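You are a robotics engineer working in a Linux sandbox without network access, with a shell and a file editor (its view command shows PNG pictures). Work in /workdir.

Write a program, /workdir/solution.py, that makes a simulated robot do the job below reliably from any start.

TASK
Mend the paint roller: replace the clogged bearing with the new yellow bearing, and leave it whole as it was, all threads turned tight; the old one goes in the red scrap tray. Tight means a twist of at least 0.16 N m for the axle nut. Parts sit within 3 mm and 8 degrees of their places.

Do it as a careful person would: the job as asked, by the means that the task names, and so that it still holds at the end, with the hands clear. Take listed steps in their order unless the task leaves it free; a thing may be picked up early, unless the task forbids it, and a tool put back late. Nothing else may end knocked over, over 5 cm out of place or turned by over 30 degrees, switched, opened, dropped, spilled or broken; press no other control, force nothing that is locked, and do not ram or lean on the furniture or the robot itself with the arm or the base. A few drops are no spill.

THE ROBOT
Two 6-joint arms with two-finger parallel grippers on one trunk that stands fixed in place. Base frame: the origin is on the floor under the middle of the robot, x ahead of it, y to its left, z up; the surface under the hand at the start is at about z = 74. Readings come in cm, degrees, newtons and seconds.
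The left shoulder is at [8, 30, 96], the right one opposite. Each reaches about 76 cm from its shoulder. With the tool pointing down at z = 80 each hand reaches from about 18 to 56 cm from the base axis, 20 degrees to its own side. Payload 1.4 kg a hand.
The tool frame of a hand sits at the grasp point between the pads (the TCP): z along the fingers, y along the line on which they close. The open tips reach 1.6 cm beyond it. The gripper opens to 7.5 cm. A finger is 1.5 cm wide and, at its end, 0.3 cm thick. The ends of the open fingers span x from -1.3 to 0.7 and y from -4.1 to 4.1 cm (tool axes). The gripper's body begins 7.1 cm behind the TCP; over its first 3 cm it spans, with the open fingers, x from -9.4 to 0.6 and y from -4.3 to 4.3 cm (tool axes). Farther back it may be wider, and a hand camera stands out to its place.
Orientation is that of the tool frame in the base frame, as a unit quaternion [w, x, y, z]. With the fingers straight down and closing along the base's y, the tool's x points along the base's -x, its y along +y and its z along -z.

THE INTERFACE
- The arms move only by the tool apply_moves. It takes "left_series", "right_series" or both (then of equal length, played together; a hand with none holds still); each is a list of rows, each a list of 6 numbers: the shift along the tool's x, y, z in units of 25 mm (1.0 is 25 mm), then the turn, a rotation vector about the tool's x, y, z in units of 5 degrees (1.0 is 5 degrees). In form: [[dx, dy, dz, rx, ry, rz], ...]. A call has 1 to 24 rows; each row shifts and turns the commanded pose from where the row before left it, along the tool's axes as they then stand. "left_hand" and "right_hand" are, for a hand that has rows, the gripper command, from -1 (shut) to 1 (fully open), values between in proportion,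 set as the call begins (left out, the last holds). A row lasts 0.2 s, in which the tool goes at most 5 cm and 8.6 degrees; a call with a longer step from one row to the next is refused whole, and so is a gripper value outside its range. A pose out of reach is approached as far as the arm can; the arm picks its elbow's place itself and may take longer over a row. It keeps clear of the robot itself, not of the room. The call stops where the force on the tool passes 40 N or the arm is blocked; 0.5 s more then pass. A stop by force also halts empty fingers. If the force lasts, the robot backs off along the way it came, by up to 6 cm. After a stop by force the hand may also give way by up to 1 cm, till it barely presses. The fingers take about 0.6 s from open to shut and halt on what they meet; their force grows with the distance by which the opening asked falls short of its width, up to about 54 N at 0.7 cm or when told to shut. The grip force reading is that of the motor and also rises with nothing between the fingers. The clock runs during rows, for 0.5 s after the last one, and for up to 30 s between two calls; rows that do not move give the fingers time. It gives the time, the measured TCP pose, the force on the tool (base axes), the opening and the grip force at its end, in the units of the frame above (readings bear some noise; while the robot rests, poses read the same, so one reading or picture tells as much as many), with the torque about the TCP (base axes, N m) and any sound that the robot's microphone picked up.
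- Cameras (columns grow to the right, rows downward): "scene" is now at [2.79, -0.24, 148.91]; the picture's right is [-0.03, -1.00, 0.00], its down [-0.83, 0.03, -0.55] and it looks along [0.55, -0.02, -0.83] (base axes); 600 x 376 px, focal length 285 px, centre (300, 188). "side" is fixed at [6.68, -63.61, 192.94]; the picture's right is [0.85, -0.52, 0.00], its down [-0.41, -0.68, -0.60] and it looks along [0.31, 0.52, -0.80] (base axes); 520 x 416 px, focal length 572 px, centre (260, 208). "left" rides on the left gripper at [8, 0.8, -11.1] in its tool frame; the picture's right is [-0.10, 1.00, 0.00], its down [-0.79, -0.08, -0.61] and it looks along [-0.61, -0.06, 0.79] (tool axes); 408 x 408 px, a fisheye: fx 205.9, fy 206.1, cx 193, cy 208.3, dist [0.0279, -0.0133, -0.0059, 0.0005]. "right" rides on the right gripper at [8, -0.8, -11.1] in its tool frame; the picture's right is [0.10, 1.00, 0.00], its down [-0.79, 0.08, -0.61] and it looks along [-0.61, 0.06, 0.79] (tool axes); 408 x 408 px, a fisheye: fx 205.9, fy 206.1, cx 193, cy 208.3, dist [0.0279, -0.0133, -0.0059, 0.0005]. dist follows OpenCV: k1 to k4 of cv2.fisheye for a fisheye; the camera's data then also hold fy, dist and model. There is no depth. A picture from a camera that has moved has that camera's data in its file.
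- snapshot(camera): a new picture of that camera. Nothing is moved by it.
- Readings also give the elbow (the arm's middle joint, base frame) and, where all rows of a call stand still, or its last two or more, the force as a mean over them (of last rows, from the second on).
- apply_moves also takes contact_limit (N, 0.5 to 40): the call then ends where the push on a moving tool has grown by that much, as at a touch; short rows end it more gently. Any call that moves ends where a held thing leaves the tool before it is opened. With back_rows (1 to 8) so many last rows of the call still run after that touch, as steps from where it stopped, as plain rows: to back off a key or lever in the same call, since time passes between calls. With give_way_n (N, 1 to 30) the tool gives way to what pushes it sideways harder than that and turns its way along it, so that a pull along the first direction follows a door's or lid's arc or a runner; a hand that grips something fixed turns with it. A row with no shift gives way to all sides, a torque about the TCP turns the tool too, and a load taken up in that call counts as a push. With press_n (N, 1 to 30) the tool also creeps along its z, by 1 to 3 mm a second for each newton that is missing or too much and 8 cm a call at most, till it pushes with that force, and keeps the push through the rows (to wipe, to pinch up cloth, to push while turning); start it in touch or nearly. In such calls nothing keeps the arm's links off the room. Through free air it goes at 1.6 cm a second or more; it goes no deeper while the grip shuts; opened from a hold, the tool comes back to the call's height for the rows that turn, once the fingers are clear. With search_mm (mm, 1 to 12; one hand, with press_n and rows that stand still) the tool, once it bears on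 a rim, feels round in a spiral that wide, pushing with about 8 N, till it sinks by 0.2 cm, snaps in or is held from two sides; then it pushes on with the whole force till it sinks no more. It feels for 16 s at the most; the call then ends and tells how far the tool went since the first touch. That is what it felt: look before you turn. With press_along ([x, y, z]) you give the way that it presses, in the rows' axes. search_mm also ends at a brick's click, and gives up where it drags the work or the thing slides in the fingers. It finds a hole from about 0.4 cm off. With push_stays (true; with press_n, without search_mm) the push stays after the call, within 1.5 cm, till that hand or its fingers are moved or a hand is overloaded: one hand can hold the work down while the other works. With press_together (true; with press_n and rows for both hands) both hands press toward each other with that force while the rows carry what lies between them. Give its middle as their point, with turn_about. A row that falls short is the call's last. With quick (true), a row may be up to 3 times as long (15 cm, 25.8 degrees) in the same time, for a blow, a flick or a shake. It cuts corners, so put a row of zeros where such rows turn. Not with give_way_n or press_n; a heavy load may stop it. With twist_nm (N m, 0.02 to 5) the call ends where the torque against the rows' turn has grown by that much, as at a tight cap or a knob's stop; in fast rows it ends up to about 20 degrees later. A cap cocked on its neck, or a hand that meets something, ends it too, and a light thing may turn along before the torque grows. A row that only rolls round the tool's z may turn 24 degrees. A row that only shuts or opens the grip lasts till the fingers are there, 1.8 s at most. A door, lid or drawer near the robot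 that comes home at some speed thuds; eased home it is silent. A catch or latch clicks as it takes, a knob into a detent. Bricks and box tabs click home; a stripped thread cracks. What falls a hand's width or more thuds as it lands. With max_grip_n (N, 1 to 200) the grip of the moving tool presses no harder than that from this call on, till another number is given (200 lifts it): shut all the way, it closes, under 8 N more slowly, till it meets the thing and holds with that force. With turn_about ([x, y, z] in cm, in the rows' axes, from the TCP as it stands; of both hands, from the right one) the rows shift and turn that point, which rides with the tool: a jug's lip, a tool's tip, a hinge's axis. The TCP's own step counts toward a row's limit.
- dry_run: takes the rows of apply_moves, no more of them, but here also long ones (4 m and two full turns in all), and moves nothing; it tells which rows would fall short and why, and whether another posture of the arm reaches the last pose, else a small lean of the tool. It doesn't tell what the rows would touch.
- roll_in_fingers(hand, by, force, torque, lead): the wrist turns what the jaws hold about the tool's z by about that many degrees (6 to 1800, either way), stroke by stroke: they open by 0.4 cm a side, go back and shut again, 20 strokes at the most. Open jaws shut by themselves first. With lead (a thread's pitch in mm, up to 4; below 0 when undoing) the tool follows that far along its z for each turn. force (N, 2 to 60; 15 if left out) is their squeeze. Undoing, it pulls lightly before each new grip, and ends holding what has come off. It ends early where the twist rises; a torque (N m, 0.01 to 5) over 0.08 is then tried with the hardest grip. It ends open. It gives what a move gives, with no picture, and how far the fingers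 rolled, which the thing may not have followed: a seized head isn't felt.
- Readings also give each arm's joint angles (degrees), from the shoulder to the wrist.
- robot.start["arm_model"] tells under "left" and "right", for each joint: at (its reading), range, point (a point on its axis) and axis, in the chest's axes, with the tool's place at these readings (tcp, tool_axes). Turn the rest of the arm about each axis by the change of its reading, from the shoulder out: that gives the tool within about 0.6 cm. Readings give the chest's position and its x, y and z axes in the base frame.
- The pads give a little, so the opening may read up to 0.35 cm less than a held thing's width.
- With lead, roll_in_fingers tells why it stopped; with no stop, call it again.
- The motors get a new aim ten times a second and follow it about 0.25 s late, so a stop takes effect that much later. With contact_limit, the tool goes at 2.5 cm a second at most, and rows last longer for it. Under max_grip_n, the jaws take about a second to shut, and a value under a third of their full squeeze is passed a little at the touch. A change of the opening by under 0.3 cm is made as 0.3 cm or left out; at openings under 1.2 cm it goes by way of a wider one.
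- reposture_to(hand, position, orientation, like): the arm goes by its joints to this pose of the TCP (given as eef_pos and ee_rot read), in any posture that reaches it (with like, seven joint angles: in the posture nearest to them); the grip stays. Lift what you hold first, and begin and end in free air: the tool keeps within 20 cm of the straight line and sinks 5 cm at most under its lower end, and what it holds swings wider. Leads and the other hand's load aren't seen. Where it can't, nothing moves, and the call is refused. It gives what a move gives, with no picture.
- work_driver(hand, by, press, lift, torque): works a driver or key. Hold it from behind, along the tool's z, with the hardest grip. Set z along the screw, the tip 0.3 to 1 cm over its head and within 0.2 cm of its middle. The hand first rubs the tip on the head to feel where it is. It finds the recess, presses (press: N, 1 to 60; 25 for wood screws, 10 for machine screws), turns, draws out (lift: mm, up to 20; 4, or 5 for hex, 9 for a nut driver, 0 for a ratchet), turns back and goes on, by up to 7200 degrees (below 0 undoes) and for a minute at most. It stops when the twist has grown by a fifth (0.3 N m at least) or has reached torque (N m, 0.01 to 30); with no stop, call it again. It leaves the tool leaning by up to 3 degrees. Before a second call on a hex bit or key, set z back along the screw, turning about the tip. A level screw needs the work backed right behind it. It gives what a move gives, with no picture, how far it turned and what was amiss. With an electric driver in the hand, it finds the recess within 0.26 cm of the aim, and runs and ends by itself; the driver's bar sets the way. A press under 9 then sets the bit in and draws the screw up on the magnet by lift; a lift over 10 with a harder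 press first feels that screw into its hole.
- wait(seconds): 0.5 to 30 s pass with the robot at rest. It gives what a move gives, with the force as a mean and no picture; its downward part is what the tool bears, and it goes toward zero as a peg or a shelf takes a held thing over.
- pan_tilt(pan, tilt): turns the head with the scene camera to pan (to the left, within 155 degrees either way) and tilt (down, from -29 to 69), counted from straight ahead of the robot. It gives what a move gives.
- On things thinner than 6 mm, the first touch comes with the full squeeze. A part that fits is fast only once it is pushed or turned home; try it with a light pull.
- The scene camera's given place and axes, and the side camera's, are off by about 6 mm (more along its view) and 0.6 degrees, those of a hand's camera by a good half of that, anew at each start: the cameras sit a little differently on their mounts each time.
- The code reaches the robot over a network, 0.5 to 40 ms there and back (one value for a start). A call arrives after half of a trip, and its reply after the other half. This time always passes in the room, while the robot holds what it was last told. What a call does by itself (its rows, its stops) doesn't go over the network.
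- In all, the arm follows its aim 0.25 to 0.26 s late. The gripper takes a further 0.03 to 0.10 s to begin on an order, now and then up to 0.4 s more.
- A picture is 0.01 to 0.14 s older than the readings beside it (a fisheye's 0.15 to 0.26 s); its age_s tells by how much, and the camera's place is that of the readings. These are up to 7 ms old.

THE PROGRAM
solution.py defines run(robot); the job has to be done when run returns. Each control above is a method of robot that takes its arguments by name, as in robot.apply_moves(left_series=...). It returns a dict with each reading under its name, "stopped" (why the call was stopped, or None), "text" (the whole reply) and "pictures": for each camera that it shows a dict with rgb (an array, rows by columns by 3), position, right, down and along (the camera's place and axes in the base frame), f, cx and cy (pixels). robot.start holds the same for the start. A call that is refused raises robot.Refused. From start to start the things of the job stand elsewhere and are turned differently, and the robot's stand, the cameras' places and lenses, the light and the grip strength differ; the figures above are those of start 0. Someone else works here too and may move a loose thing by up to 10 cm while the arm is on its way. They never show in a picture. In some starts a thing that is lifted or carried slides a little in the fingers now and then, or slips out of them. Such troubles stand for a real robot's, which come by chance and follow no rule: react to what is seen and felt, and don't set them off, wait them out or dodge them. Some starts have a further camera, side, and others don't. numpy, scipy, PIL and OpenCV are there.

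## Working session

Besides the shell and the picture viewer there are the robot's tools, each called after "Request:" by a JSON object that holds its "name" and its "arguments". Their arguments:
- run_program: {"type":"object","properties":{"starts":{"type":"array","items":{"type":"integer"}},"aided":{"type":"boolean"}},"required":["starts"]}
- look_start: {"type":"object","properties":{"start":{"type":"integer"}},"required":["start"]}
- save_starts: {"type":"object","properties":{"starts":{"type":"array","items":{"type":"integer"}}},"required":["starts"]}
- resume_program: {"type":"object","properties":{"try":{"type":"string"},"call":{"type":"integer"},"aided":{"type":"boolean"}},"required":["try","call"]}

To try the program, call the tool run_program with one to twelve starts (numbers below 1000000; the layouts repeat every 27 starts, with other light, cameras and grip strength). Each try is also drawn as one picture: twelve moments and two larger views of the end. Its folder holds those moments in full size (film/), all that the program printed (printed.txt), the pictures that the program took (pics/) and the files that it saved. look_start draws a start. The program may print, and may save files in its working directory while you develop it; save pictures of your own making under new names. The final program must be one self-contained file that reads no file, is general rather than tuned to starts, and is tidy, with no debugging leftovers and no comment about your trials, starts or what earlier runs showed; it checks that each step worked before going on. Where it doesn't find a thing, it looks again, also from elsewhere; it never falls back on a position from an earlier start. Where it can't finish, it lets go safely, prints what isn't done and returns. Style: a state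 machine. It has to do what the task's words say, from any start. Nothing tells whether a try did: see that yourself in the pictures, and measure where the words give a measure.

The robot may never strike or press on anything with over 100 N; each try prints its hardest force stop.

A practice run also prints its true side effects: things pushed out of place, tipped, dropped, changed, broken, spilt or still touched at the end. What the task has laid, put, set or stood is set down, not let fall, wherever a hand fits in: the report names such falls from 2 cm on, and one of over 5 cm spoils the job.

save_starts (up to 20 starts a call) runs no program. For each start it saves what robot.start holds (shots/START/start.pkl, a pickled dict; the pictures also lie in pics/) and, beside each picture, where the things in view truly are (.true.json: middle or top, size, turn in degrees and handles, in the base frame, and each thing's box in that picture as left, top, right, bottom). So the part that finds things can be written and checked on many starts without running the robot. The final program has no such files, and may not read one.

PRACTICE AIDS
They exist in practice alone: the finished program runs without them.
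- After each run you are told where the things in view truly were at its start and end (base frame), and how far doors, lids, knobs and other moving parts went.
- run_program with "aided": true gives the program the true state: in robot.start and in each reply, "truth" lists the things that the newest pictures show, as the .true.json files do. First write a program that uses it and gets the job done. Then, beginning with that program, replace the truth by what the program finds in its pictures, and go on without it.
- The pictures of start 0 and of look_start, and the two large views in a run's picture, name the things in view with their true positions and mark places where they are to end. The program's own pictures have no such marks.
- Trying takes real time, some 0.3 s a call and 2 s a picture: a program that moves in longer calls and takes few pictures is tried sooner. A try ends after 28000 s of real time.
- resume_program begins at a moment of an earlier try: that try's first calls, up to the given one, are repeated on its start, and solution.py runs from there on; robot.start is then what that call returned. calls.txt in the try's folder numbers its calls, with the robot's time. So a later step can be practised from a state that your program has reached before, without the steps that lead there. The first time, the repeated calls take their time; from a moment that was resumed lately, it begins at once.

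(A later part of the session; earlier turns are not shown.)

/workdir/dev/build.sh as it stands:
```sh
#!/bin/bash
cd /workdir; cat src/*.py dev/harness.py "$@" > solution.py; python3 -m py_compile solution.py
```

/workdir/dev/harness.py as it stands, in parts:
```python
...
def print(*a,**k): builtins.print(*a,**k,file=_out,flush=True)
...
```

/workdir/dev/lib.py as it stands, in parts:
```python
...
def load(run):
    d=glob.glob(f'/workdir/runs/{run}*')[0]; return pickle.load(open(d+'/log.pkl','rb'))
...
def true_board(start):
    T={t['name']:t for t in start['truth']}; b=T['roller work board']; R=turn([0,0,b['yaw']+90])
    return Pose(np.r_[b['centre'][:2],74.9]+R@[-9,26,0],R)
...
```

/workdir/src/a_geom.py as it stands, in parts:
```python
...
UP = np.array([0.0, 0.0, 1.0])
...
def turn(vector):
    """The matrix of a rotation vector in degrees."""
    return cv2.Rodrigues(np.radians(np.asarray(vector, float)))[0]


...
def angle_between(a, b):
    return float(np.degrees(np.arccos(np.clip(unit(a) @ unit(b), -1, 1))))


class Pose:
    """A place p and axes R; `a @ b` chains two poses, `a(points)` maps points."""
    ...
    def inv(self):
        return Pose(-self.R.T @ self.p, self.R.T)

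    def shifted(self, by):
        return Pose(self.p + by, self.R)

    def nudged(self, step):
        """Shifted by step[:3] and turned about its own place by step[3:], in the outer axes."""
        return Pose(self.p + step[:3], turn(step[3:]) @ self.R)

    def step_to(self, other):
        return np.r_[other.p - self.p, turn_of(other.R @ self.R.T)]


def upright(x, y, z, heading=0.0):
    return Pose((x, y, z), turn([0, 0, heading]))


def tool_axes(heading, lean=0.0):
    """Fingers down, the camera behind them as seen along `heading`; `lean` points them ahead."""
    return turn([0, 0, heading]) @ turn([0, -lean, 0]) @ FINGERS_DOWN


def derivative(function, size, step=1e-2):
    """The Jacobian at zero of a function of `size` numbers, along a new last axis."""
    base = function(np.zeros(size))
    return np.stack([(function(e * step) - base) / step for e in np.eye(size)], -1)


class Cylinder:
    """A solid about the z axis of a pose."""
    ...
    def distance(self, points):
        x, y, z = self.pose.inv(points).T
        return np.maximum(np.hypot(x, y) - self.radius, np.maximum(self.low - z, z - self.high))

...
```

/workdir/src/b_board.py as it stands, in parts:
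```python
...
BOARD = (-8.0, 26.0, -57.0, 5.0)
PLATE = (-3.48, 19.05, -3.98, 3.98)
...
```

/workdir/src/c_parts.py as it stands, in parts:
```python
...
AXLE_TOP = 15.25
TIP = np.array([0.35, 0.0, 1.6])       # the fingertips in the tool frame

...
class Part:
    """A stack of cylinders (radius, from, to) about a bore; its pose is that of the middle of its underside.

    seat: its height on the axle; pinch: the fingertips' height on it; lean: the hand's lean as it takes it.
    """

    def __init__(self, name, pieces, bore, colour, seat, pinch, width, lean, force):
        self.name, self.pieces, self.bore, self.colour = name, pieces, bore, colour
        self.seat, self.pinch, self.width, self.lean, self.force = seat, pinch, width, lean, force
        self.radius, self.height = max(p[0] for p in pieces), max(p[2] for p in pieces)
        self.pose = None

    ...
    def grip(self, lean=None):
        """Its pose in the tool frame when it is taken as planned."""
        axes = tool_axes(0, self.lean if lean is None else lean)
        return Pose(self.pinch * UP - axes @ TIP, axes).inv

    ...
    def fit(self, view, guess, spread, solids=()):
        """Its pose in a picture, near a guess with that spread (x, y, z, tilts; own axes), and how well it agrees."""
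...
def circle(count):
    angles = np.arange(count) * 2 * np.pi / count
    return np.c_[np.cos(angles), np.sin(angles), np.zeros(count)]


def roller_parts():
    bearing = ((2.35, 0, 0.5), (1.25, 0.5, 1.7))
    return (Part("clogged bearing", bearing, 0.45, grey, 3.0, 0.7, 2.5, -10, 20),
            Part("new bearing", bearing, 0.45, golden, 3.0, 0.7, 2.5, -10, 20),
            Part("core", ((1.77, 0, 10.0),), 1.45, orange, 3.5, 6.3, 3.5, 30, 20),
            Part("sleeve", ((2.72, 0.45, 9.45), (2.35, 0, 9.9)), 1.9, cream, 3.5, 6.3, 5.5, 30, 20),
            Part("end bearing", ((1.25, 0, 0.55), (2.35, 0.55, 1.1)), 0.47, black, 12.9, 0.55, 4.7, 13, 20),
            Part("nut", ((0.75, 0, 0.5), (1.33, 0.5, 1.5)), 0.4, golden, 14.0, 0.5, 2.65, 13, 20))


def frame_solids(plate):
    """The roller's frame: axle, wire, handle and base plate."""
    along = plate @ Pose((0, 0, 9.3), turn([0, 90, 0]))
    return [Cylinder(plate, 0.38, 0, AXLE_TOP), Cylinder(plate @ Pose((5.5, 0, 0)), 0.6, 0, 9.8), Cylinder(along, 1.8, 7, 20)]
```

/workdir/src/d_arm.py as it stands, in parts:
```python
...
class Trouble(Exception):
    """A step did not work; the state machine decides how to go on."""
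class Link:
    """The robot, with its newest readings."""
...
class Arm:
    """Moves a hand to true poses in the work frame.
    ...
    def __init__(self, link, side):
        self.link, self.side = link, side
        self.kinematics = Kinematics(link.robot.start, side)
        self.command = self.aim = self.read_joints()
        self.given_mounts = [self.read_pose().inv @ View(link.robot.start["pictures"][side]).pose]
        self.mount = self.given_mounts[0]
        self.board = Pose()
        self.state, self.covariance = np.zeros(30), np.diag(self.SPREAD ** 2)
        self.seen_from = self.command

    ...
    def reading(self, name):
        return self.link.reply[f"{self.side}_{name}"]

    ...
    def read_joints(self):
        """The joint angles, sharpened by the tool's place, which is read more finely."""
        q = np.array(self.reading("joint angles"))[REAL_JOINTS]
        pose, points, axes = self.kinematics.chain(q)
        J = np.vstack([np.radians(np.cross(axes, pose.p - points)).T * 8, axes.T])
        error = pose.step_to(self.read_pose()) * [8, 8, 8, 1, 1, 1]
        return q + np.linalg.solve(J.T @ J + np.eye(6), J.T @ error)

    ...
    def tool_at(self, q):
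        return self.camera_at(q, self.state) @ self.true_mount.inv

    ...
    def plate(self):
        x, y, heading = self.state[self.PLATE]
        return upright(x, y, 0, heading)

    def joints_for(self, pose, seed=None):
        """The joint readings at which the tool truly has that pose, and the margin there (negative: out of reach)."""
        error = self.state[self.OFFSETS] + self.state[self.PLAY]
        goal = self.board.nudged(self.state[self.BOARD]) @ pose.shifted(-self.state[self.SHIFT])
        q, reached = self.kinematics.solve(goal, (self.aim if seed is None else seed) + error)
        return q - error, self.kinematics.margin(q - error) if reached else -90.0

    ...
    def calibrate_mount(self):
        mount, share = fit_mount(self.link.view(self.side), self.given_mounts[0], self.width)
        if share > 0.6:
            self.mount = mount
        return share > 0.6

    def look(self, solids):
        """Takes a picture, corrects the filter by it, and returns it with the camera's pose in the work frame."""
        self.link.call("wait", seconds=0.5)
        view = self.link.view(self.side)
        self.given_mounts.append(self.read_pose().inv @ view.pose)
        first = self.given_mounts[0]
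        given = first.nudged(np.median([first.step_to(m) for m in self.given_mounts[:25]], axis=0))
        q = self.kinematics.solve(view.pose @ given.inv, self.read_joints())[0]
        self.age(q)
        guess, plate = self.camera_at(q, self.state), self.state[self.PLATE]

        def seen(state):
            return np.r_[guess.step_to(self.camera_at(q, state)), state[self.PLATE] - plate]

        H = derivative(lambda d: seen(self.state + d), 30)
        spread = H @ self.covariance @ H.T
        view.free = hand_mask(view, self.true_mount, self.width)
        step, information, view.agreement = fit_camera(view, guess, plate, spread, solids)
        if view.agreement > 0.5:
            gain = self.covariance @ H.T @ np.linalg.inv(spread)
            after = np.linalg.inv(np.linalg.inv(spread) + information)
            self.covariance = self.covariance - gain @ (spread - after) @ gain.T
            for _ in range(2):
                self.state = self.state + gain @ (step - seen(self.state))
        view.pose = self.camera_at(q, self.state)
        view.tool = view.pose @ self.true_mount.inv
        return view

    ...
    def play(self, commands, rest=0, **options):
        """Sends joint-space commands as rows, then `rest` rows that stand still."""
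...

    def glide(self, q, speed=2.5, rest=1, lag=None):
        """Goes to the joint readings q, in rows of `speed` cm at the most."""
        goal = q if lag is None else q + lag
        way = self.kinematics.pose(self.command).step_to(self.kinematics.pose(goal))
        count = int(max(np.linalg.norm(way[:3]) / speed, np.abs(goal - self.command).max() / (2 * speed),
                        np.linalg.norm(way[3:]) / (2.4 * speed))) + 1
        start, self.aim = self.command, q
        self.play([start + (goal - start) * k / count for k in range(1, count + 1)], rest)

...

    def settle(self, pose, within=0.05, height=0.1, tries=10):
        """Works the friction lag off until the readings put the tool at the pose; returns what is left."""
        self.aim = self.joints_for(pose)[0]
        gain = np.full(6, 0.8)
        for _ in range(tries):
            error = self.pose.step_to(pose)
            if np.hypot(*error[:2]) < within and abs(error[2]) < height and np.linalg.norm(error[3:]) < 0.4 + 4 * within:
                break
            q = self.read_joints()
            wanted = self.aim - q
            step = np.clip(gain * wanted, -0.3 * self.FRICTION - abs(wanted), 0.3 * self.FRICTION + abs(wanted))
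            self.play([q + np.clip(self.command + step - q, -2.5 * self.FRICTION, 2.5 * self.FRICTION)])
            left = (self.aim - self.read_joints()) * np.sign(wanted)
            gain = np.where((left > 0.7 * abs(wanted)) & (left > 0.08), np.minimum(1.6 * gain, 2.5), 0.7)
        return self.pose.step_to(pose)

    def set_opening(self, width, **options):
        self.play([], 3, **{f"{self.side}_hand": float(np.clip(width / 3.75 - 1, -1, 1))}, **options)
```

```bash
cd /workdir && python3 - <<'E'
import re
s=open('src/d_arm.py').read()
a=s.index('    def glide(self'); b=s.index('    def settle(self')
new='''    def follow(self, path, rest=1):
        """Goes through joint readings, one a row, leading each joint by part of its friction."""
        lead, commands = np.clip(self.command - self.read_joints(), -self.FRICTION, self.FRICTION), []
        for q in path:
            lead = np.clip(lead + 2 * (q - self.aim), -0.6 * self.FRICTION, 0.6 * self.FRICTION)
            commands.append(q + lead)
            self.aim = q
        self.play(commands, rest)

    def move(self, *poses, speed=2.0, rest=1):
        """Goes through true poses along straight lines, by `speed` cm a row at the most."""
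        here, path = self.tool_at(self.aim), [self.aim]
        for pose in poses:
            way = here.step_to(pose)
            count = int(max(np.linalg.norm(way[:3]) / speed, np.linalg.norm(way[3:]) / min(6.0, 3 * speed))) + 1
            for k in range(1, count + 1):
                q, margin = self.joints_for(here.nudged(way * k / count), path[-1])
                if margin < 0:
                    raise Trouble(f"a pose is out of the {self.side} arm's reach")
                path.append(q)
            here = pose
        self.follow(path[1:], rest)

'''
s=s[:a]+new+s[b:]
s=s.replace('''        self.command = self.aim = self.read_joints()
        self.given_mounts''','''        self.home = self.command = self.aim = self.read_joints()
        self.given_mounts''')
s=s.replace("def look(self, solids):","def take_view(self, solids):")
open('src/d_arm.py','w').write(s)

s=open('src/c_parts.py').read()
s=s.replace("TIP = np.array([0.35, 0.0, 1.6])       # the fingertips in the tool frame","PAD = np.array([0.2, 0.0, 1.15])       # where the pads pinch a part, in the tool frame")
s=s.replace("pinch: the fingertips' height on it;","pinch: the pads' height on it;")
s=s.replace("axes @ TIP","axes @ PAD")
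s=s.replace("grey, 3.0, 0.7, 2.5, -10, 20","grey, 3.0, 1.2, 2.5, -12, 20").replace("golden, 3.0, 0.7, 2.5, -10, 20","golden, 3.0, 1.2, 2.5, -12, 20")
s=s.replace("3.5, 6.3, 3.5, 30","3.5, 6.7, 3.5, 30").replace("3.5, 6.3, 5.5, 30","3.5, 6.7, 5.5, 30")
s=s.replace("12.9, 0.55, 4.7, 13","12.9, 1.1, 4.7, 10").replace("14.0, 0.5, 2.65, 13","14.0, 1.05, 2.65, 10")
open('src/c_parts.py','w').write(s)
E
cat > src/e_hand.py <<'E'


# ---------------------------------------------------------------- a hand at the bench

def hand_balls(width):
    """Centres in the tool frame, and radii, of balls that cover the gripper, the wrist and the camera."""
    balls = []
    for z in np.arange(1.4, -6.3, -0.95):
        back, thick = min(0.0, 1.03 * z - 1.4), 0.3 * (2.2 - z)
        for x in np.linspace(0.7 - thick / 2, back + thick / 2, int(2 + (0.7 - back) / (thick + 0.5))):
            balls += [(x, side * (width + thick) / 2, z, thick / 2 + 0.15) for side in (-1, 1)]
    balls += [(x, y, -8.6, 1.7) for x in np.linspace(-8, -0.9, 4) for y in np.linspace(-3, 3, 5)]
    balls += [(-4.4, 0, z, 3.6) for z in (-12, -15, -18, -21, -24)] + [(-8.4, 0, -16.6, 4)]
    balls += [(x, 0, -13.2, 1.5) for x in (1, 3, 5)] + [(8.4, 0, -12.2, 3.0)]
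    balls = np.array(balls)
    return balls[:, :3], balls[:, 3]


class Bench:
    """What stands where; `stack` lists the parts on the axle from below."""

    def __init__(self):
        self.parts = self.clogged, self.new, self.core, self.sleeve, self.end_bearing, self.nut = roller_parts()
        self.stack = [self.clogged, self.core, self.sleeve, self.end_bearing, self.nut]
        for part in self.stack:
            part.pose = upright(0, 0, part.seat)
        self.tray = None


class Hand(Arm):
    """An arm that knows the bench: it keeps clear of things, and takes and sets down parts."""
    ROW_WEIGHTS = np.array([1.0, 1.0, 0.7, 0.45, 0.4, 0.4])     # bounds on the tool's way, in cm for a joint's degree

    def __init__(self, link, side, bench):
        super().__init__(link, side)
        self.bench, self.held, self.grip = bench, None, None

    def solids(self, *but):
        solids = frame_solids(self.plate)
        for part in self.bench.parts:
            if part.pose is not None and part not in but:
                solids += part.solids()
        if self.bench.tray is not None and self.bench.tray not in but:
            solids.append(Cylinder(self.bench.tray, 6.5, 0, 2.2))
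        return solids

    # -- planning

    def outward(self, point):
        """The heading from the shoulder to a point."""
        x, y, _ = point - self.board.inv(self.kinematics.points[0])
        return np.degrees(np.arctan2(y, x))

    def reach(self, pose):
        """As joints_for, whatever the arm's posture is now."""
        start = self.tool_at(self.home)
        swing = self.outward(pose.p) - self.outward(start.p)
        roll = heading_of(pose) - self.outward(pose.p)
        return self.joints_for(pose, np.array([self.home[0] + swing, 35, 80, 45, 90, (roll + 180) % 360 - 180]))

    def clearance(self, poses, width, solids, load=None):
        """The least room that the hand, and the part in it, have at each of the poses."""
        centres, radii = hand_balls(width)
        if load is not None:
            heights = np.linspace(0.5, load.height - 0.5, int(load.height) + 1)
            rims = np.vstack([circle(10) * (load.radius - 0.5) + z * UP for z in heights])
            centres, radii = np.vstack([centres, self.grip(rims)]), np.r_[radii, np.full(len(rims), 0.6)]
        points = np.vstack([pose(centres) for pose in poses])
        room = np.min([solid.distance(points) for solid in solids] + [BOARD[1] - points[:, 0], 4 * points[:, 2]], axis=0)
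        return (room.reshape(len(poses), -1) - radii).min(1)

    def best_heading(self, place, grip, rise, width, solids):
        """The heading at which a part with that grip is best reached at a place and above it, and a score (usable from 0)."""
        best = (None, -9.0)
        for roll in range(-110, 111, 10):
            heading = self.outward(place) + roll
            tool = upright(*place, heading) @ grip.inv
            margin = self.reach(tool.shifted(rise * UP))[1]
            if margin > 2:
                margin = min(margin, self.reach(tool)[1])
                room = self.clearance([tool.shifted(z * UP) for z in np.linspace(0, rise, 4)], width, solids).min()
                score = min((margin - 2) / 10, (room - 0.5) / 2, 1.0) * (1 - abs(roll) / 1000)
                if score > best[1]:
                    best = (heading, score)
        return best

    def raised(self, pose, z):
        """The joint readings for a pose raised to a height, drawn in and leant as far as the reach asks."""
        heading = turn([0, 0, self.outward(pose.p)])
        for k in range(12):
            q, margin = self.reach(pose.nudged(np.r_[heading @ (-k, 0, max(z - pose.p[2], 0)), heading @ (0, -2 * k, 0)]))
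            if margin > 2:
                return q
        raise Trouble(f"the {self.side} arm cannot rise that far")

    def travel(self, goal):
        """Goes to a pose through free air, as low as is safe."""
        here, (end, margin) = self.tool_at(self.aim), self.reach(goal)
        if margin < 0:
            raise Trouble(f"a pose is out of the {self.side} arm's reach")
        solids = self.solids(self.held)
        for z in range(0, 37, 3):
            path = [self.aim]
            for q in (self.raised(here, z), self.raised(goal, z), end) if z else (end,):
                path += list(np.linspace(path[-1], q, int(abs(q - path[-1]) @ self.ROW_WEIGHTS / 3) + 2)[1:])
            poses = [self.tool_at(q) for q in path]
            room = self.clearance(poses, self.width, solids, self.held)
            gone = np.r_[0, np.cumsum(abs(np.diff(path, axis=0)) @ self.ROW_WEIGHTS)]
            if (room > np.minimum(np.minimum(room[0] + gone / 20, room[-1] + (gone[-1] - gone) / 20) - 0.3, 2.0)).all():
                return self.follow(path[1:])
        raise Trouble(f"the {self.side} hand finds no free way")

    # -- seeing parts

    def look(self):
        if self.held:
            self.held.pose = self.pose @ self.grip
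        return self.take_view(self.solids())

    def measure(self, part, view, spread=0.3):
        """Finds a standing part near where it was; tells whether it is there."""
        pose, agreement, colour = part.fit(view, part.pose, (spread, spread, 0.04, 0.3, 0.3), self.solids(part))
        found = agreement > 0.45 and colour > 0.45
        if found:
            part.pose = upright(*pose.p[:2], part.pose.p[2])
        return found

    def held_pose(self):
        """Looks where the held part is, and how it lies in the fingers."""
        view, part = self.look(), self.held
        pose, agreement, colour = part.fit(view, view.tool @ self.grip, (0.1, 0.03, 0.05, 0.3, 0.7), self.solids(part))
        if agreement > 0.45 and colour > 0.45:
            self.grip = view.tool.inv @ pose
        part.pose = view.tool @ self.grip
        return part.pose

    # -- taking and setting down

    def opening_for(self, part):
        return min(part.width + 2.0, 7.5)

    def rise_for(self, part):
        """How far the hand has to rise from its grasp till the fingertips are above the part, and above the axle."""
        top = AXLE_TOP - part.pose.p[2] if part in self.bench.stack else part.height
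        return max(top, part.height) - part.pinch + 2.0

    def plan_grasp(self, part, lean=None):
        beside = self.solids(part) if part not in self.bench.stack else self.solids(*self.bench.stack)[1:]
        return self.best_heading(part.pose.p, part.grip(lean), self.rise_for(part), self.opening_for(part), beside)

    def approach(self, part, lean=None):
        """Brings the open fingers round a part, wherever it has got to; returns their heading."""
        for _ in range(5):
            heading, score = self.plan_grasp(part, lean)
            if score < 0:
                raise Trouble(f"the {self.side} hand cannot get at the {part.name}")
            expected = part.pose.p
            self.set_opening(self.opening_for(part))
            self.travel(upright(*expected + self.rise_for(part) * UP, heading) @ part.grip(lean).inv)
            if not self.measure(part, self.look()):
                raise Trouble(f"the {part.name} is not where it was")
            if np.linalg.norm(part.pose.p - expected) < 1.0:
                break
        grasp = upright(*part.pose.p, heading) @ part.grip(lean).inv
        self.settle(grasp.shifted(self.rise_for(part) * UP), 0.15, 0.5)
        self.move(grasp.shifted(0.6 * UP), speed=1.0)
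        for _ in range(2):
            self.settle(grasp.shifted(0.3 * UP), 0.1, 0.3, 4)
            if not self.measure(part, self.look(), 0.15):
                raise Trouble(f"the {part.name} is not between the fingers")
            before, grasp = grasp, upright(*part.pose.p, heading) @ part.grip(lean).inv
            if np.linalg.norm(self.pose.p[:2] - grasp.p[:2]) < 0.25:
                break
        self.settle(grasp, 0.07, 0.07)
        return heading

    def shut_on(self, part):
        self.set_opening(0, max_grip_n=part.force)
        self.play([], 1)
        if abs(self.width - part.width + 0.1) > 0.45:
            self.set_opening(self.opening_for(part))
            raise Trouble(f"the fingers missed the {part.name}")

    def hold(self, part):
        """Notes how a standing part lies in the fingers that have shut on it."""
        view = self.look()
        part.pose = upright(*part.pose.p, heading_of(view.tool))
        pose = part.fit(view, part.pose, (0.15, 0.15, 0.04, 0.3, 0.3), self.solids(part))[0]
        self.held, self.grip = part, view.tool.inv @ pose

    def take(self, part, lean=None):
        self.approach(part, lean)
        self.shut_on(part)
        self.hold(part)

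    def carry(self, pose, speed=0.6):
        self.move(pose @ self.grip.inv, speed=speed)

    def align(self, pose, within=0.06, looks=4):
        """Brings the held part to a pose by sight."""
        for _ in range(looks):
            self.settle(pose @ self.grip.inv, 0.7 * within, 0.15)
            error = self.held_pose().step_to(pose)
            if np.hypot(*error[:2]) < within and abs(error[2]) < 0.25 and np.hypot(*error[3:5]) < 1.0:
                break

    def let_go(self, place):
        """Opens where the part stands, and rises clear of it."""
        part, tool = self.held, self.pose
        self.set_opening(self.opening_for(part))
        part.pose, self.held = place, None
        self.move(tool.shifted(self.rise_for(part) * UP), speed=0.8)

    def set_down(self, place):
        """Stands the held part on a place, from just above it."""
        part = self.held
        heading, score = self.best_heading(place, self.grip, part.height - part.pinch + 2.0, self.opening_for(part),
                                           self.solids(part, self.bench.tray))
        if score < 0:
            raise Trouble(f"the {self.side} hand cannot set the {part.name} down there")
        self.travel(upright(*place + 2.5 * UP, heading) @ self.grip.inv)
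        self.held_pose()
        self.carry(upright(*place + 0.6 * UP, heading))
        self.align(upright(*place + 0.5 * UP, heading), 0.2, 2)
        self.carry(upright(*place - 0.25 * UP, heading), 0.25)
        pose = self.held_pose()
        self.let_go(upright(*pose.p[:2], place[2]))
        if not self.measure(part, self.look()):
            raise Trouble(f"the {part.name} does not stand where it was set down")
E
python3 - <<'E'
s=open('/workdir/src/a_geom.py').read()
s=s.replace('''def derivative(''','''def heading_of(tool):
    return np.degrees(np.arctan2(-tool.R[0, 1], tool.R[1, 1]))


def derivative(''')
open('/workdir/src/a_geom.py','w').write(s)
E
cat > /tmp/t.py <<'E'
exec(open('/workdir/dev/lib.py').read())
import time
class R: pass
for s in (10,2,13,12,6,11):
    S=pickle.load(open(f'shots/{s}/start.pkl','rb'))
    th={}
    for f in glob.glob(f'shots/{s}/pics/*.true.json'):
        for t in json.load(open(f))['things']: th[t['name']]=t
    B=true_board({'truth':list(th.values())})
    r=R(); r.start=S; link=Link(r); b=Bench(); h=Hand(link,'right' if s in(12,13) else 'left',b); h.board=B
    b.new.pose=upright(*B.inv(th['new yellow bearing']['centre'])[:2],0)
    out=[]
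    for p in b.stack[::-1]+[b.new]:
        t0=time.time(); hd,sc=h.plan_grasp(p); out.append(f"{p.name[:5]} {None if hd is None else round(hd-h.outward(p.pose.p))} {sc:.2f}")
    print(s,out,round(time.time()-t0,3))
    for lean in (0,5,10,13):
        print('   nut lean',lean,[int(h.reach(upright(0,0,15.0,h.outward(np.zeros(3))+r)@b.nut.grip(lean).inv)[1]) for r in range(-105,106,15)])
print(h.reach(upright(0,0,15.0,h.outward(np.zeros(3))+50)@b.nut.grip(lean).inv))
E
python3 /tmp/t.py
```

```text
10 ['nut 0 1.00', 'end b 0 1.00', 'sleev 0 1.00', 'core 0 1.00', 'clogg -110 0.88', 'new b -80 0.92'] 0.146
   nut lean 0 [19, 20, 19, 18, 17, 16, 15, 15, 15, 16, 17, 18, 19, 20, 19]
   nut lean 5 [17, 20, 21, 21, 22, 22, 22, 22, 22, 22, 22, 21, 21, 20, 17]
   nut lean 10 [14, 20, 22, 25, 27, 28, 29, 29, 29, 28, 27, 25, 22, 20, 14]
   nut lean 13 [13, 19, 23, 26, 29, 32, 33, 34, 33, 32, 29, 26, 23, 19, 13]
2 ['nut 0 1.00', 'end b 0 1.00', 'sleev 0 1.00', 'core 0 1.00', 'clogg -110 0.89', 'new b -20 0.98'] 0.092
   nut lean 0 [14, 12, 10, 7, 5, 2, 1, 0, 1, 2, 5, 7, 10, 12, 14]
   nut lean 5 [12, 12, 12, 12, 12, 12, 12, 12, 12, 12, 12, 12, 12, 12, 12]
   nut lean 10 [9, 12, 14, 16, 18, 20, 21, 21, 21, 20, 18, 16, 14, 12, 9]
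   nut lean 13 [7, 11, 15, 19, 22, 24, 25, 25, 25, 24, 22, 19, 15, 11, 7]
13 ['nut 0 0.88', 'end b 0 0.95', 'sleev -40 0.96', 'core -40 0.96', 'clogg None -9.00', 'new b -20 0.98'] 0.075
   nut lean 0 [-142, 5, 1, -4, -90, -90, -90, -90, -90, -90, -90, -4, 1, 5, -142]
   nut lean 5 [-140, 5, 5, 4, 2, 1, 0, 0, 0, 1, 2, 4, 5, 5, -140]
   nut lean 10 [-138, 5, 7, 10, 12, 13, 14, 14, 14, 13, 12, 10, 7, 5, -138]
   nut lean 13 [-137, 5, 9, 13, 16, 17, 18, 18, 18, 17, 16, 13, 9, 5, -137]
12 ['nut 0 1.00', 'end b 0 1.00', 'sleev -40 0.96', 'core -40 0.96', 'clogg 80 0.49', 'new b -20 0.98'] 0.077
   nut lean 0 [-143, 15, 13, 11, 9, 8, 7, 6, 7, 8, 9, 11, 13, 15, -143]
   nut lean 5 [-141, 15, 15, 15, 16, 16, 16, 16, 16, 16, 16, 15, 15, 15, -141]
   nut lean 10 [-138, 15, 17, 19, 21, 23, 24, 24, 24, 23, 21, 19, 17, 15, -138]
   nut lean 13 [-137, 14, 18, 22, 25, 27, 28, 28, 28, 27, 25, 22, 18, 14, -137]
6 ['nut 0 1.00', 'end b 0 1.00', 'sleev 0 1.00', 'core 0 1.00', 'clogg -110 0.79', 'new b None -9.00'] 0.087
   nut lean 0 [21, 24, 23, 23, 22, 22, 21, 21, 21, 22, 22, 23, 23, 24, 21]
   nut lean 5 [18, 24, 25, 26, 26, 27, 27, 27, 27, 27, 26, 26, 25, 24, 18]
   nut lean 10 [15, 24, 26, 29, 31, 32, 33, 33, 33, 32, 31, 29, 26, 24, 15]
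   nut lean 13 [13, 23, 27, 30, 33, 35, 36, 37, 36, 35, 33, 30, 27, 23, 13]
11 ['nut 0 1.00', 'end b 0 1.00', 'sleev 0 1.00', 'core 0 1.00', 'clogg 110 0.79', 'new b -110 0.38'] 0.175
   nut lean 0 [16, 15, 13, 11, 9, 7, 6, 6, 6, 7, 9, 11, 13, 15, 16]
   nut lean 5 [14, 14, 15, 15, 15, 15, 15, 15, 15, 15, 15, 15, 15, 14, 14]
   nut lean 10 [12, 14, 17, 19, 21, 23, 23, 24, 23, 23, 21, 19, 17, 14, 12]
   nut lean 13 [10, 14, 18, 21, 24, 27, 28, 28, 28, 27, 24, 21, 18, 14, 10]
(array([-4.6 , 32.42, 75.07, 63.97, 99.85, 48.76]), np.float64(24.026315767178964))
```

```bash
cd /workdir && cat > /tmp/t.py <<'E'
exec(open('/workdir/dev/lib.py').read())
class R: pass
for s in (13,6):
    S=pickle.load(open(f'shots/{s}/start.pkl','rb'))
    th={}
    for f in glob.glob(f'shots/{s}/pics/*.true.json'):
        for t in json.load(open(f))['things']: th[t['name']]=t
    B=true_board({'truth':list(th.values())})
    r=R(); r.start=S; link=Link(r); b=Bench(); h=Hand(link,'right' if s in(12,13) else 'left',b); h.board=B
    b.new.pose=upright(*B.inv(th['new yellow bearing']['centre'])[:2],0)
    print(h.kinematics.limits.T,h.home,h.kinematics.axes)
    for p,z in ((b.new,2.5),(b.clogged,13)):
      for r in (-110,-100,-90,-50,0,50,90,100,110):
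        T=upright(*p.pose.p+z*UP,h.outward(p.pose.p)+r)@p.grip().inv
        print(p.name,r,h.reach(T))
E
python3 /tmp/t.py
```

```text
[[-148.  -88.    2.  -88.    2. -118.]
 [ 173.  118.  175.   88.  178.  118.]] [-0.27 26.53 93.55 59.33 90.38 -0.46] [[ 0.    0.    1.  ]
 [ 0.    1.    0.  ]
 [ 0.    1.    0.  ]
 [ 0.    1.    0.  ]
 [-1.    0.   -0.01]
 [ 0.01 -0.01 -1.  ]]
new bearing -110 (array([  11.61,   14.27,  138.91,   26.38,   78.01, -267.94]), np.float64(-149.93970523847565))
new bearing -100 (array([  11.77,   17.17,  134.77,   29.71,   78.11, -277.99]), np.float64(-159.99366840921277))
new bearing -90 (array([  12.43,   19.94,  130.67,   32.97,   78.54, -287.53]), np.float64(-169.5258078106741))
new bearing -50 (array([ 18.43,  28.99, 116.41,  43.99,  82.51,  38.22]), np.float64(44.010517915731384))
new bearing 0 (array([ 29.6 ,  33.52, 108.85,  49.62,  90.  ,   0.  ]), np.float64(38.38212624603327))
new bearing 50 (array([ 40.76,  28.98, 116.43,  43.98,  97.49, -38.22]), np.float64(44.01977764820835))
new bearing 90 (array([ 46.75,  19.92, 130.7 ,  32.96, 101.46, 287.51]), np.float64(-169.51308879752338))
new bearing 100 (array([ 47.4 ,  17.15, 134.81,  29.69, 101.89, 277.98]), np.float64(-159.97641566896874))
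new bearing 110 (array([ 47.56,  14.24, 138.94,  26.37, 101.99, 267.92]), np.float64(-149.9170704632835))
clogged bearing -110 (array([  19.51,   40.16,   64.16,   73.55,   78.19, -259.76]), np.float64(-141.7555895060229))
clogged bearing -100 (array([  19.36,   45.3 ,   55.37,   79.35,   78.  , -270.13]), np.float64(-152.13270201768125))
clogged bearing -90 (array([  19.52,   51.51,   44.28,   86.31,   78.18, -280.19]), np.float64(-162.19261749191992))
clogged bearing -50 (array([ 22.59,  72.76,   5.81, 110.14,  81.82,  42.5 ]), -90.0)
clogged bearing 0 (array([ 29.49,  74.25,   5.  , 112.53,  90.  ,  -0.  ]), -90.0)
clogged bearing 50 (array([ 36.38,  72.74,   5.83, 110.13,  98.18, -42.5 ]), -90.0)
clogged bearing 90 (array([ 39.45,  51.45,  44.4 ,  86.25, 101.82, 280.18]), np.float64(-162.17858913763843))
clogged bearing 100 (array([ 39.6 ,  45.25,  55.44,  79.32, 102.  , 270.12]), np.float64(-152.11618049957008))
clogged bearing 110 (array([ 39.45,  40.13,  64.22,  73.52, 101.82, 259.74]), np.float64(-141.7360275737915))
[[-148.  -88.    2.  -88.    2. -118.]
 [ 173.  118.  175.   88.  178.  118.]] [-57.95  23.99  96.88  58.31  90.89 -57.71] [[ 0.    0.   -1.  ]
 [-0.85  0.53  0.  ]
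 [-0.85  0.53  0.  ]
 [-0.85  0.53  0.  ]
 [ 0.53  0.85  0.01]
 [ 0.01 -0.02  1.  ]]
new bearing -110 (array([-310.78,   27.16,  119.11,   32.37,  101.93,  -96.56]), np.float64(-162.77579874615105))
new bearing -100 (array([-310.72,   30.  ,  114.37,   36.4 ,  101.98,  -86.28]), np.float64(-162.7184695178405))
new bearing -90 (array([-311.07,   32.83,  109.55,   40.41,  101.68,  -76.42]), np.float64(-163.0650404715817))
new bearing -50 (array([-315.43,   42.96,   91.72,   54.42,   97.85,  -40.45]), np.float64(-167.43155610999327))
new bearing 0 (array([-324.36,   48.63,   81.38,   61.98,   90.  ,   -0.  ]), np.float64(-176.36030947558584))
new bearing 50 (array([-333.29,   42.95,   91.74,   54.41,   82.15,   40.45]), np.float64(-185.28517390267154))
new bearing 90 (array([-157.66, -120.94,   97.18,  200.96,  101.67,  256.41]), np.float64(-138.41462926989408))
new bearing 100 (array([ 22.02,  29.97, 114.4 ,  36.39,  78.03, 446.29]), np.float64(-328.2934497738712))
new bearing 110 (array([ 22.08,  27.14, 119.14,  32.36,  78.08, 456.58]), np.float64(-338.5783524305204))
clogged bearing -110 (array([ 18.37,   7.99, 109.99,  60.9 , 101.95, -95.36]), np.float64(22.639404159752544))
clogged bearing -100 (array([ 18.38,  11.59, 105.74,  63.69, 101.96, -85.13]), np.float64(24.314205929945295))
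clogged bearing -90 (array([ 17.96,  15.11, 101.35,  66.54, 101.62, -75.35]), np.float64(21.45633936758982))
clogged bearing -50 (array([ 13.16,  27.22,  84.79,  77.17,  97.76, -39.83]), np.float64(10.830146880492833))
clogged bearing 0 (array([ 3.61, 33.74, 74.93, 83.32, 90.  , -0.  ]), np.float64(4.679421052935112))
clogged bearing 50 (array([-5.93, 27.2 , 84.81, 77.17, 82.25, 39.83]), np.float64(10.83075190937295))
clogged bearing 90 (array([-10.72,  15.09, 101.38,  66.54,  78.38,  75.36]), np.float64(21.45901251447185))
clogged bearing 100 (array([-11.14,  11.56, 105.76,  63.68,  78.05,  85.15]), np.float64(24.31623114785932))
clogged bearing 110 (array([-11.12,   7.96, 110.02,  60.9 ,  78.06,  95.38]), np.float64(22.618273965388468))
```

```bash
cd /workdir && python3 - <<'E'
s=open('src/e_hand.py').read()
a=s.index('        start = self.tool_at(self.home)'); b=s.index('    def clearance(')
s=s[:a]+'''        outward = self.outward(pose.p)
        swing, roll = wrapped(outward - self.outward(self.tool_at(self.home).p)), wrapped(heading_of(pose) - outward)
        first, last = np.sign(self.kinematics.axes[[0, 5], 2])
        return self.joints_for(pose, np.array([self.home[0] + first * swing, 35, 80, 45, 90, last * roll]))

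'''+s[b:]
open('src/e_hand.py','w').write(s)
s=open('src/a_geom.py').read()
s=s.replace('''def heading_of(''','''def wrapped(angle):
    return (angle + 180) % 360 - 180


def heading_of(''')
open('src/a_geom.py','w').write(s)
E
cat > /tmp/t.py <<'E'
exec(open('/workdir/dev/lib.py').read())
import time
class R: pass
for s in range(27):
    S=pickle.load(open(f'shots/{s}/start.pkl','rb'))
    th={}
    for f in glob.glob(f'shots/{s}/pics/*.true.json'):
        for t in json.load(open(f))['things']: th[t['name']]=t
    B=true_board({'truth':list(th.values())})
    r=R(); r.start=S; link=Link(r); b=Bench(); h=Hand(link,'right' if s in(12,13) else 'left',b); h.board=B
    b.new.pose=upright(*B.inv(th['new yellow bearing']['centre'])[:2],0)
    out=[]
    for p in b.stack[::-1]+[b.new]:
        t0=time.time(); hd,sc=h.plan_grasp(p); out.append(f"{p.name[:5]} {None if hd is None else round(hd-h.outward(p.pose.p))} {sc:.2f}")
    print(s,*out,sep=' | ')
E
python3 /tmp/t.py
```

```text
0 | nut 0 1.00 | end b 0 1.00 | sleev 0 1.00 | core 0 1.00 | clogg -110 0.88 | new b -90 0.91
1 | nut 0 1.00 | end b 0 1.00 | sleev 0 1.00 | core 0 1.00 | clogg -110 0.87 | new b -110 0.23
2 | nut 0 1.00 | end b 0 1.00 | sleev 0 1.00 | core 0 1.00 | clogg -110 0.89 | new b -20 0.98
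3 | nut 0 1.00 | end b 0 1.00 | sleev 0 1.00 | core 0 1.00 | clogg -110 0.89 | new b -80 0.92
4 | nut 0 1.00 | end b 0 1.00 | sleev 0 1.00 | core 0 1.00 | clogg -110 0.87 | new b -100 0.90
5 | nut 0 1.00 | end b 0 1.00 | sleev 0 1.00 | core 0 1.00 | clogg -110 0.88 | new b 0 1.00
6 | nut 0 1.00 | end b 0 1.00 | sleev 0 1.00 | core 0 1.00 | clogg -110 0.79 | new b 0 1.00
7 | nut 0 1.00 | end b 0 1.00 | sleev 0 1.00 | core 0 1.00 | clogg -110 0.87 | new b -100 0.90
8 | nut 0 1.00 | end b 0 1.00 | sleev 0 1.00 | core 0 1.00 | clogg -110 0.78 | new b 0 1.00
9 | nut 0 1.00 | end b 0 1.00 | sleev 0 1.00 | core 0 1.00 | clogg -110 0.78 | new b -30 0.95
10 | nut 0 1.00 | end b 0 1.00 | sleev 0 1.00 | core 0 1.00 | clogg -110 0.88 | new b -80 0.92
11 | nut 0 1.00 | end b 0 1.00 | sleev 0 1.00 | core 0 1.00 | clogg 110 0.79 | new b -110 0.38
12 | nut 0 1.00 | end b 0 1.00 | sleev -40 0.96 | core -40 0.96 | clogg 90 0.91 | new b -20 0.98
13 | nut 0 0.88 | end b 0 0.95 | sleev -40 0.96 | core -40 0.96 | clogg 110 0.89 | new b -20 0.98
14 | nut 0 1.00 | end b 0 1.00 | sleev 0 1.00 | core 0 1.00 | clogg -110 0.87 | new b -100 0.90
15 | nut 0 1.00 | end b 0 1.00 | sleev 0 1.00 | core 0 1.00 | clogg -110 0.88 | new b -20 0.98
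16 | nut 0 1.00 | end b 0 1.00 | sleev 0 1.00 | core 0 1.00 | clogg -110 0.89 | new b -110 0.89
17 | nut 0 1.00 | end b 0 1.00 | sleev 0 1.00 | core 0 1.00 | clogg -110 0.89 | new b 0 1.00
18 | nut 0 1.00 | end b 0 1.00 | sleev 0 1.00 | core 0 1.00 | clogg -110 0.77 | new b -40 0.96
19 | nut 0 1.00 | end b 0 1.00 | sleev 0 1.00 | core 0 1.00 | clogg -110 0.77 | new b -70 0.93
20 | nut 0 1.00 | end b 0 1.00 | sleev 0 1.00 | core 0 1.00 | clogg -110 0.87 | new b 0 1.00
21 | nut 0 1.00 | end b 0 1.00 | sleev 0 1.00 | core 0 1.00 | clogg -110 0.89 | new b -110 0.89
22 | nut 0 1.00 | end b 0 1.00 | sleev 0 1.00 | core 0 1.00 | clogg 110 0.80 | new b 0 1.00
23 | nut 0 1.00 | end b 0 1.00 | sleev 0 1.00 | core 0 1.00 | clogg -110 0.87 | new b -110 0.89
24 | nut 0 1.00 | end b 0 1.00 | sleev 0 1.00 | core 0 1.00 | clogg -110 0.77 | new b -90 0.91
25 | nut 0 1.00 | end b 0 1.00 | sleev 0 1.00 | core 0 1.00 | clogg -110 0.89 | new b -110 0.89
26 | nut 0 1.00 | end b 0 1.00 | sleev 0 1.00 | core 0 1.00 | clogg -110 0.87 | new b -110 0.89
```

```bash
cd /workdir && cat > src/f_job.py <<'E'


# ---------------------------------------------------------------- the job

PITCH = 0.15
THREAD = 0.87          # how far the nut rises till it is off
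STROKE = 150.0


class Job:
    """The state machine: each state is a method that returns the next one."""

    def __init__(self, robot):
        self.link, self.bench = Link(robot), Bench()
        self.hands = [Hand(self.link, side, self.bench) for side in ("left", "right")]
        self.hand = None
        self.threaded, self.tight, self.scrapped = True, False, False

    def run(self):
        state = self.survey
        while state:
            state = state()

    def choose(self):
        bench = self.bench
        wanted = [bench.new, bench.core, bench.sleeve, bench.end_bearing, bench.nut]
        if bench.stack != wanted[:len(bench.stack)]:
            return self.unscrew if self.threaded else self.take_off
        if bench.stack != wanted:
            self.part = wanted[len(bench.stack)]
            return self.put_on
        if not self.tight:
            return self.screw_on
        if not self.scrapped:
            return self.scrap
        return self.finish

    def on_axle(self, z, heading=0.0):
        return upright(*self.hand.plate.p[:2], z, heading)

    def free_spot(self, hand, receiver=None):
        """A place on the board for the part in a hand, with room round it; `receiver` has to reach it too."""
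        part = hand.held
        x, y = np.meshgrid(np.arange(BOARD[0] + 4, 16, 1.0), np.arange(-44, PLATE[2] - 3.9, 1.0))
        spots = np.c_[x.ravel(), y.ravel(), np.zeros(x.size)]
        things = [(p.pose.p, p.radius, p.height + p.pose.p[2]) for p in self.bench.parts if p is not part and p.pose]
        things += [(hand.plate((x, 0, 0)), 2.0, 10.0) for x in range(0, 20, 3)] + [(self.bench.tray.p, 8.0, 2.2)]
        room = np.min([(np.linalg.norm((spots - place)[:, :2], axis=1) - radius - part.radius)
                       / (9.0 if max(top, part.height) > 5 else 3.5) for place, radius, top in things], axis=0)
        score = np.minimum(room, 1.0) - np.linalg.norm(spots, axis=1) / 200
        for spot in spots[np.argsort(-score)][:(room > 0.3).sum()]:
            if all(h.can_reach(spot, grip) for h, grip in ((hand, hand.grip), (receiver, part.grip(25))) if h):
                if hand.plan_release(spot)[1] > 0.4:
                    return spot
        if receiver:
            return self.free_spot(hand)
        raise Trouble(f"there is no free place for the {part.name}")

    def stroke(self, way):
        """One turn of the wrist with the nut, up its thread (way 1) or down (-1); the fingers stay shut."""
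        hand, nut = self.hand, self.bench.nut
        middle, z = hand.outward(nut.pose.p), nut.pose.p[2]

        def at(angle, rise):
            return upright(*nut.pose.p[:2], z + rise, middle + way * angle) @ nut.grip().inv

        now = way * wrapped(heading_of(hand.pose) - middle)
        hand.move(*[at(a, 0) for a in np.linspace(now, -STROKE / 2, int(abs(now + STROKE / 2) / 7.5) + 2)[1:]], speed=2.7)
        hand.settle(at(-STROKE / 2, 0), 0.1, 0.1, 3)
        hand.shut_on(nut)
        hand.move(*[at(a - STROKE / 2, way * PITCH * a / 360) for a in np.linspace(0, STROKE, 21)[1:]], speed=2.7)
        nut.pose = nut.pose.shifted(way * PITCH * STROKE / 360 * UP)

    def nut_is_free(self):
        """A light pull tells whether the nut has left its thread."""
        hand = self.hand
        tool, before = hand.tool_at(hand.aim), hand.pose.p[2]
        hand.move(tool.shifted(0.7 * UP), speed=0.4)
        free = hand.pose.p[2] - before > 0.3
        if not free:
            hand.move(tool)
        return free

    def unscrew(self):
        hand, nut = self.hand, self.bench.nut
        hand.approach(nut)
        hand.set_opening(nut.width + 1.0)
        for count in range(40):
            self.stroke(1)
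            if nut.pose.p[2] > nut.seat + THREAD + 0.05 and count % 2 == 0:
                hand.hold(nut)
                if self.nut_is_free():
                    self.threaded = False
                    return self.lift_off
                hand.held = None
            hand.set_opening(nut.width + 1.0)
            if count % 4 == 3:
                hand.measure(nut, hand.look(), 0.1)
        raise Trouble("the nut does not come off")

    def take_off(self):
        self.hand.take(self.bench.stack[-1])
        return self.lift_off

    def lift_off(self):
        hand, bench = self.hand, self.bench
        part = hand.held
        start = hand.pose @ hand.grip
        heading = heading_of(hand.pose)
        top = AXLE_TOP + 0.8
        step = 2.0 if part is bench.sleeve else 4.0
        for z in np.linspace(start.p[2], top, int((top - start.p[2]) / step) + 2)[1:]:
            goal = upright(*start.p[:2], z, heading)
            hand.carry(goal, 0.5)
            if z < top:
                hand.align(goal, 0.12, 2)
        bench.stack.pop()
        hand.held_pose()
        hand.set_down(self.free_spot(hand, self.hands[1] if part is bench.clogged else None))
        return self.choose

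    def slip_over(self, place, entry, heading, depth=0.6):
        """Lowers the held part past an edge at the height `entry`; where it catches, it lifts and tries beside."""
        hand = self.hand
        for count in range(14):
            angle, off = 2.4 * count, 0.055 * np.sqrt(max(count - 1, 0))
            aim = upright(*place + off * np.array([np.cos(angle), np.sin(angle)]), entry, heading)
            hand.carry(aim.shifted(0.3 * UP), 0.3)
            hand.align(aim.shifted(0.2 * UP), 0.05, 3)
            hand.carry(aim.shifted(-depth * UP), 0.15)
            if hand.held_pose().p[2] < entry - 0.4 * depth:
                return
        raise Trouble(f"the {hand.held.name} does not go on")

    def put_on(self):
        hand, bench, part = self.hand, self.bench, self.part
        place = (bench.core.pose if part is bench.sleeve else hand.plate).p[:2]
        hand.take(part)
        hand.carry(part.pose.shifted(2.5 * UP))
        hand.held_pose()
        seat = np.r_[place, part.seat]
        beside = hand.solids(part, *bench.stack)[1:]
        heading, score = hand.best_heading(seat, hand.grip, AXLE_TOP + 0.8 - part.seat, hand.opening_for(part), beside)
        hand.travel(upright(*place, AXLE_TOP + 1.0, heading) @ hand.grip.inv)
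        hand.align(upright(*place, AXLE_TOP + 0.8, heading), 0.15, 2)
        if part is bench.nut:
            self.slip_over(place, AXLE_TOP, heading)
            bench.stack.append(part)
            return self.screw_on
        entries = {bench.core: [4.7], bench.sleeve: [13.5]}.get(part, [AXLE_TOP])
        for entry in entries:
            self.slip_over(place, entry, heading)
        z = (hand.pose @ hand.grip).p[2]
        for z in np.linspace(z, part.seat + 0.3, int((z - part.seat) / 3) + 2)[1:]:
            hand.carry(upright(*place, z, heading), 0.4)
            hand.align(upright(*place, z, heading), 0.1, 2)
        hand.carry(upright(*place, part.seat - 0.3, heading), 0.2)
        pose = hand.held_pose()
        bench.stack.append(part)
        hand.let_go(upright(*pose.p[:2], part.seat))
        hand.measure(part, hand.look())
        return self.choose

    def screw_on(self):
        hand, nut = self.hand, self.bench.nut
        hand.held, nut.pose = None, self.on_axle(nut.seat + THREAD - 0.1)
        for count in range(22):
            hand.set_opening(nut.width + 1.0)
            if count % 2 == 1:
                hand.measure(nut, hand.look(), 0.1)
            self.stroke(-1)
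            nut.pose.p[2] = max(nut.pose.p[2], nut.seat)
        hand.held = nut
        hand.let_go(nut.pose)
        self.tight = True
        return self.choose

    def scrap(self):
        self.scrapped = True
        return self.choose

    def finish(self):
        self.hand.look()
E
python3 - <<'E'
s=open('/workdir/src/e_hand.py').read()
s=s.replace('''    def best_heading(self''','''    def can_reach(self, place, grip):
        return any(self.reach(upright(*place + 3 * UP, self.outward(place) + roll) @ grip.inv)[1] > 6 for roll in (0, 105))

    def best_heading(self''')
s=s.replace('''        part = self.held
        heading, score = self.best_heading(place, self.grip, part.height - part.pinch + 2.0, self.opening_for(part),
                                           self.solids(part, self.bench.tray))
        if score < 0:''','''        part = self.held
        heading, score = self.plan_release(place)
        if score < 0:''')
s=s.replace('''    def approach(self''','''    def plan_release(self, place):
        part = self.held
        rise = max(part.height - part.pinch + 2.0, 2.5)
        return self.best_heading(place, self.grip, rise, self.opening_for(part), self.solids(part, self.bench.tray))

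    def approach(self''')
open('/workdir/src/e_hand.py','w').write(s)
s=open('/workdir/src/d_arm.py').read()
s=s.replace("min(6.0, 3 * speed)","min(8.0, 3 * speed)")
open('/workdir/src/d_arm.py','w').write(s)
E
cat > dev/harness.py <<'E'

# ---- dev harness
import pickle, time, traceback, builtins, functools
np.set_printoptions(precision=2, suppress=True, linewidth=220)
LOG=[]; DEV={'truth':[],'B':None,'n':0,'depth':0}
_out=open('out.txt','w')
def print(*a,**k): builtins.print(f"[{DEV['n']}]",*a,**k,file=_out,flush=True)
def pexc(): print(traceback.format_exc())
_call=Link.call
def _logged(self,name,**k):
    r=_call(self,name,**k); DEV['n']+=1; LOG.append(('call',name,k,r))
    if name=='snapshot': DEV['truth']=r.get('truth',[])
    if r.get('stopped'): print('STOPPED',r['stopped'])
    for l in r.get('text','').split('\n'):
        if 'sound' in l.lower() or 'heard' in l.lower(): print('SOUND',l)
    return r
Link.call=_logged
_look=Arm.take_view
def _look2(self,*a,**k):
    v=_look(self,*a,**k)
    parts={p.name:(p.pose.p.copy(),p.pose.R.copy()) for p in self.bench.parts if p.pose is not None}
    LOG.append(('look',self.side,dict(pose=(v.pose.p,v.pose.R),tool=(v.tool.p,v.tool.R),agree=v.agreement,width=self.width,state=self.state.copy(),n=DEV['n'],parts=parts,held=self.held and self.held.name),None))
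    if v.agreement<0.6: print('   low board agreement',round(v.agreement,2))
    return v
Arm.take_view=_look2
NAMES={'nut':'axle nut','end bearing':'black end','sleeve':'sleeve','core':'core','clogged bearing':'clogged','new bearing':'new yellow'}
def true_of(part):
    for t in DEV['truth']:
        if NAMES[part.name] in t['name'] and 'centre' in t: return DEV['B'].inv(t['centre']),t['tilt'],t['foot_top_z'][0]-74.9
_fit=Part.fit
def _fit2(self,view,guess,*a,**k):
    r=_fit(self,view,guess,*a,**k); t=true_of(self) if DEV['B'] else None
    c=r[0]((0,0,self.height/2))
    print('     fit',self.name,r[0].p,'tilt %.1f'%angle_between(r[0].R[:,2],UP),'moved',r[0].p-guess.p,'agree %.2f col %.2f'%r[1:3],*(('| err',c-t[0],'tilt',t[1],'foot %.1f'%t[2]) if t else ()))
    return r
Part.fit=_fit2
def trace(cls,*names):
    for name in names:
        def wrap(f,name=name):
            @functools.wraps(f)
            def g(self,*a,**k):
                print(' '*DEV['depth']+name,*[x.name if isinstance(x,Part) else x.p if isinstance(x,Pose) else x.side if isinstance(x,Arm) else x for x in a])
                DEV['depth']+=1
                try: return f(self,*a,**k)
                finally: DEV['depth']-=1
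            return g
        if hasattr(cls,name): setattr(cls,name,wrap(getattr(cls,name)))
def after(cls,*names):
    for name in names:
        def wrap(f,name=name):
            def g(self,*a,**k):
                r=f(self,*a,**k); show(self if isinstance(self,Arm) else self.hand,'    after '+name); return r
            return g
        if hasattr(cls,name): setattr(cls,name,wrap(getattr(cls,name)))
def true_board(start):
    T={t['name']:t for t in start['truth']}; b=T['roller work board']; R=turn([0,0,b['yaw']+90])
    return Pose(np.r_[b['centre'][:2],74.9]+R@[-9,26,0],R)
def show(a,tag=''):
    p=a.pose@a.grip if a.held else a.pose; print(tag,'part' if a.held else 'tcp',p.p,'lag',(a.command-a.read_joints()).round(1),'F',a.reading('wrist_force'),'T',a.reading('ft_torque'),'w',a.width,a.reading('finger_force'))
def devsave(robot): pickle.dump({'start':robot.start,'log':LOG},open('log.pkl','wb'))
trace(Job,'survey','unscrew','take_off','lift_off','put_on','slip_over','screw_on','scrap','finish')
trace(Hand,'approach','set_down','let_go','align','travel')
after(Hand,'shut_on','carry'); after(Job,'stroke','nut_is_free')
def run(robot):
    try:
        if 'truth' in robot.start: DEV['B']=true_board(robot.start)
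        Job(robot).run()
    except Exception: pexc()
    finally: devsave(robot)
E
cat > dev/aided.py <<'E'
def survey(self):
    start=self.link.robot.start; B=true_board(start); T={t['name']:t for t in start['truth']}
    for h in self.hands:
        h.board=B; h.move(h.pose.shifted(B.R.T@[-3,0,7]))
    self.bench.new.pose=upright(*B.inv(T['new yellow bearing']['centre'])[:2],0)
    self.bench.tray=upright(8,-51.5,0)
    a=self.hand=max(self.hands,key=lambda h:h.plan_grasp(self.bench.nut)[1])
    print('mount',a.calibrate_mount(),a.given_mounts[0].step_to(a.mount))
    hd=a.outward(np.zeros(3))
    for pos,h,l in (((-3,0,22),0,15),((-2,0,21),50,12),((-2,0,21),-50,12),((-2,0,20),0,10)):
        a.travel(Pose(turn([0,0,hd])@pos,turn([0,0,hd])@turn([0,-l,0])@tool_axes(h))); v=a.look()
    print('state',v.agreement,a.state[:6])
    return self.choose
Job.survey=survey
E
dev/build.sh dev/aided.py
```

```text
(no output)
```

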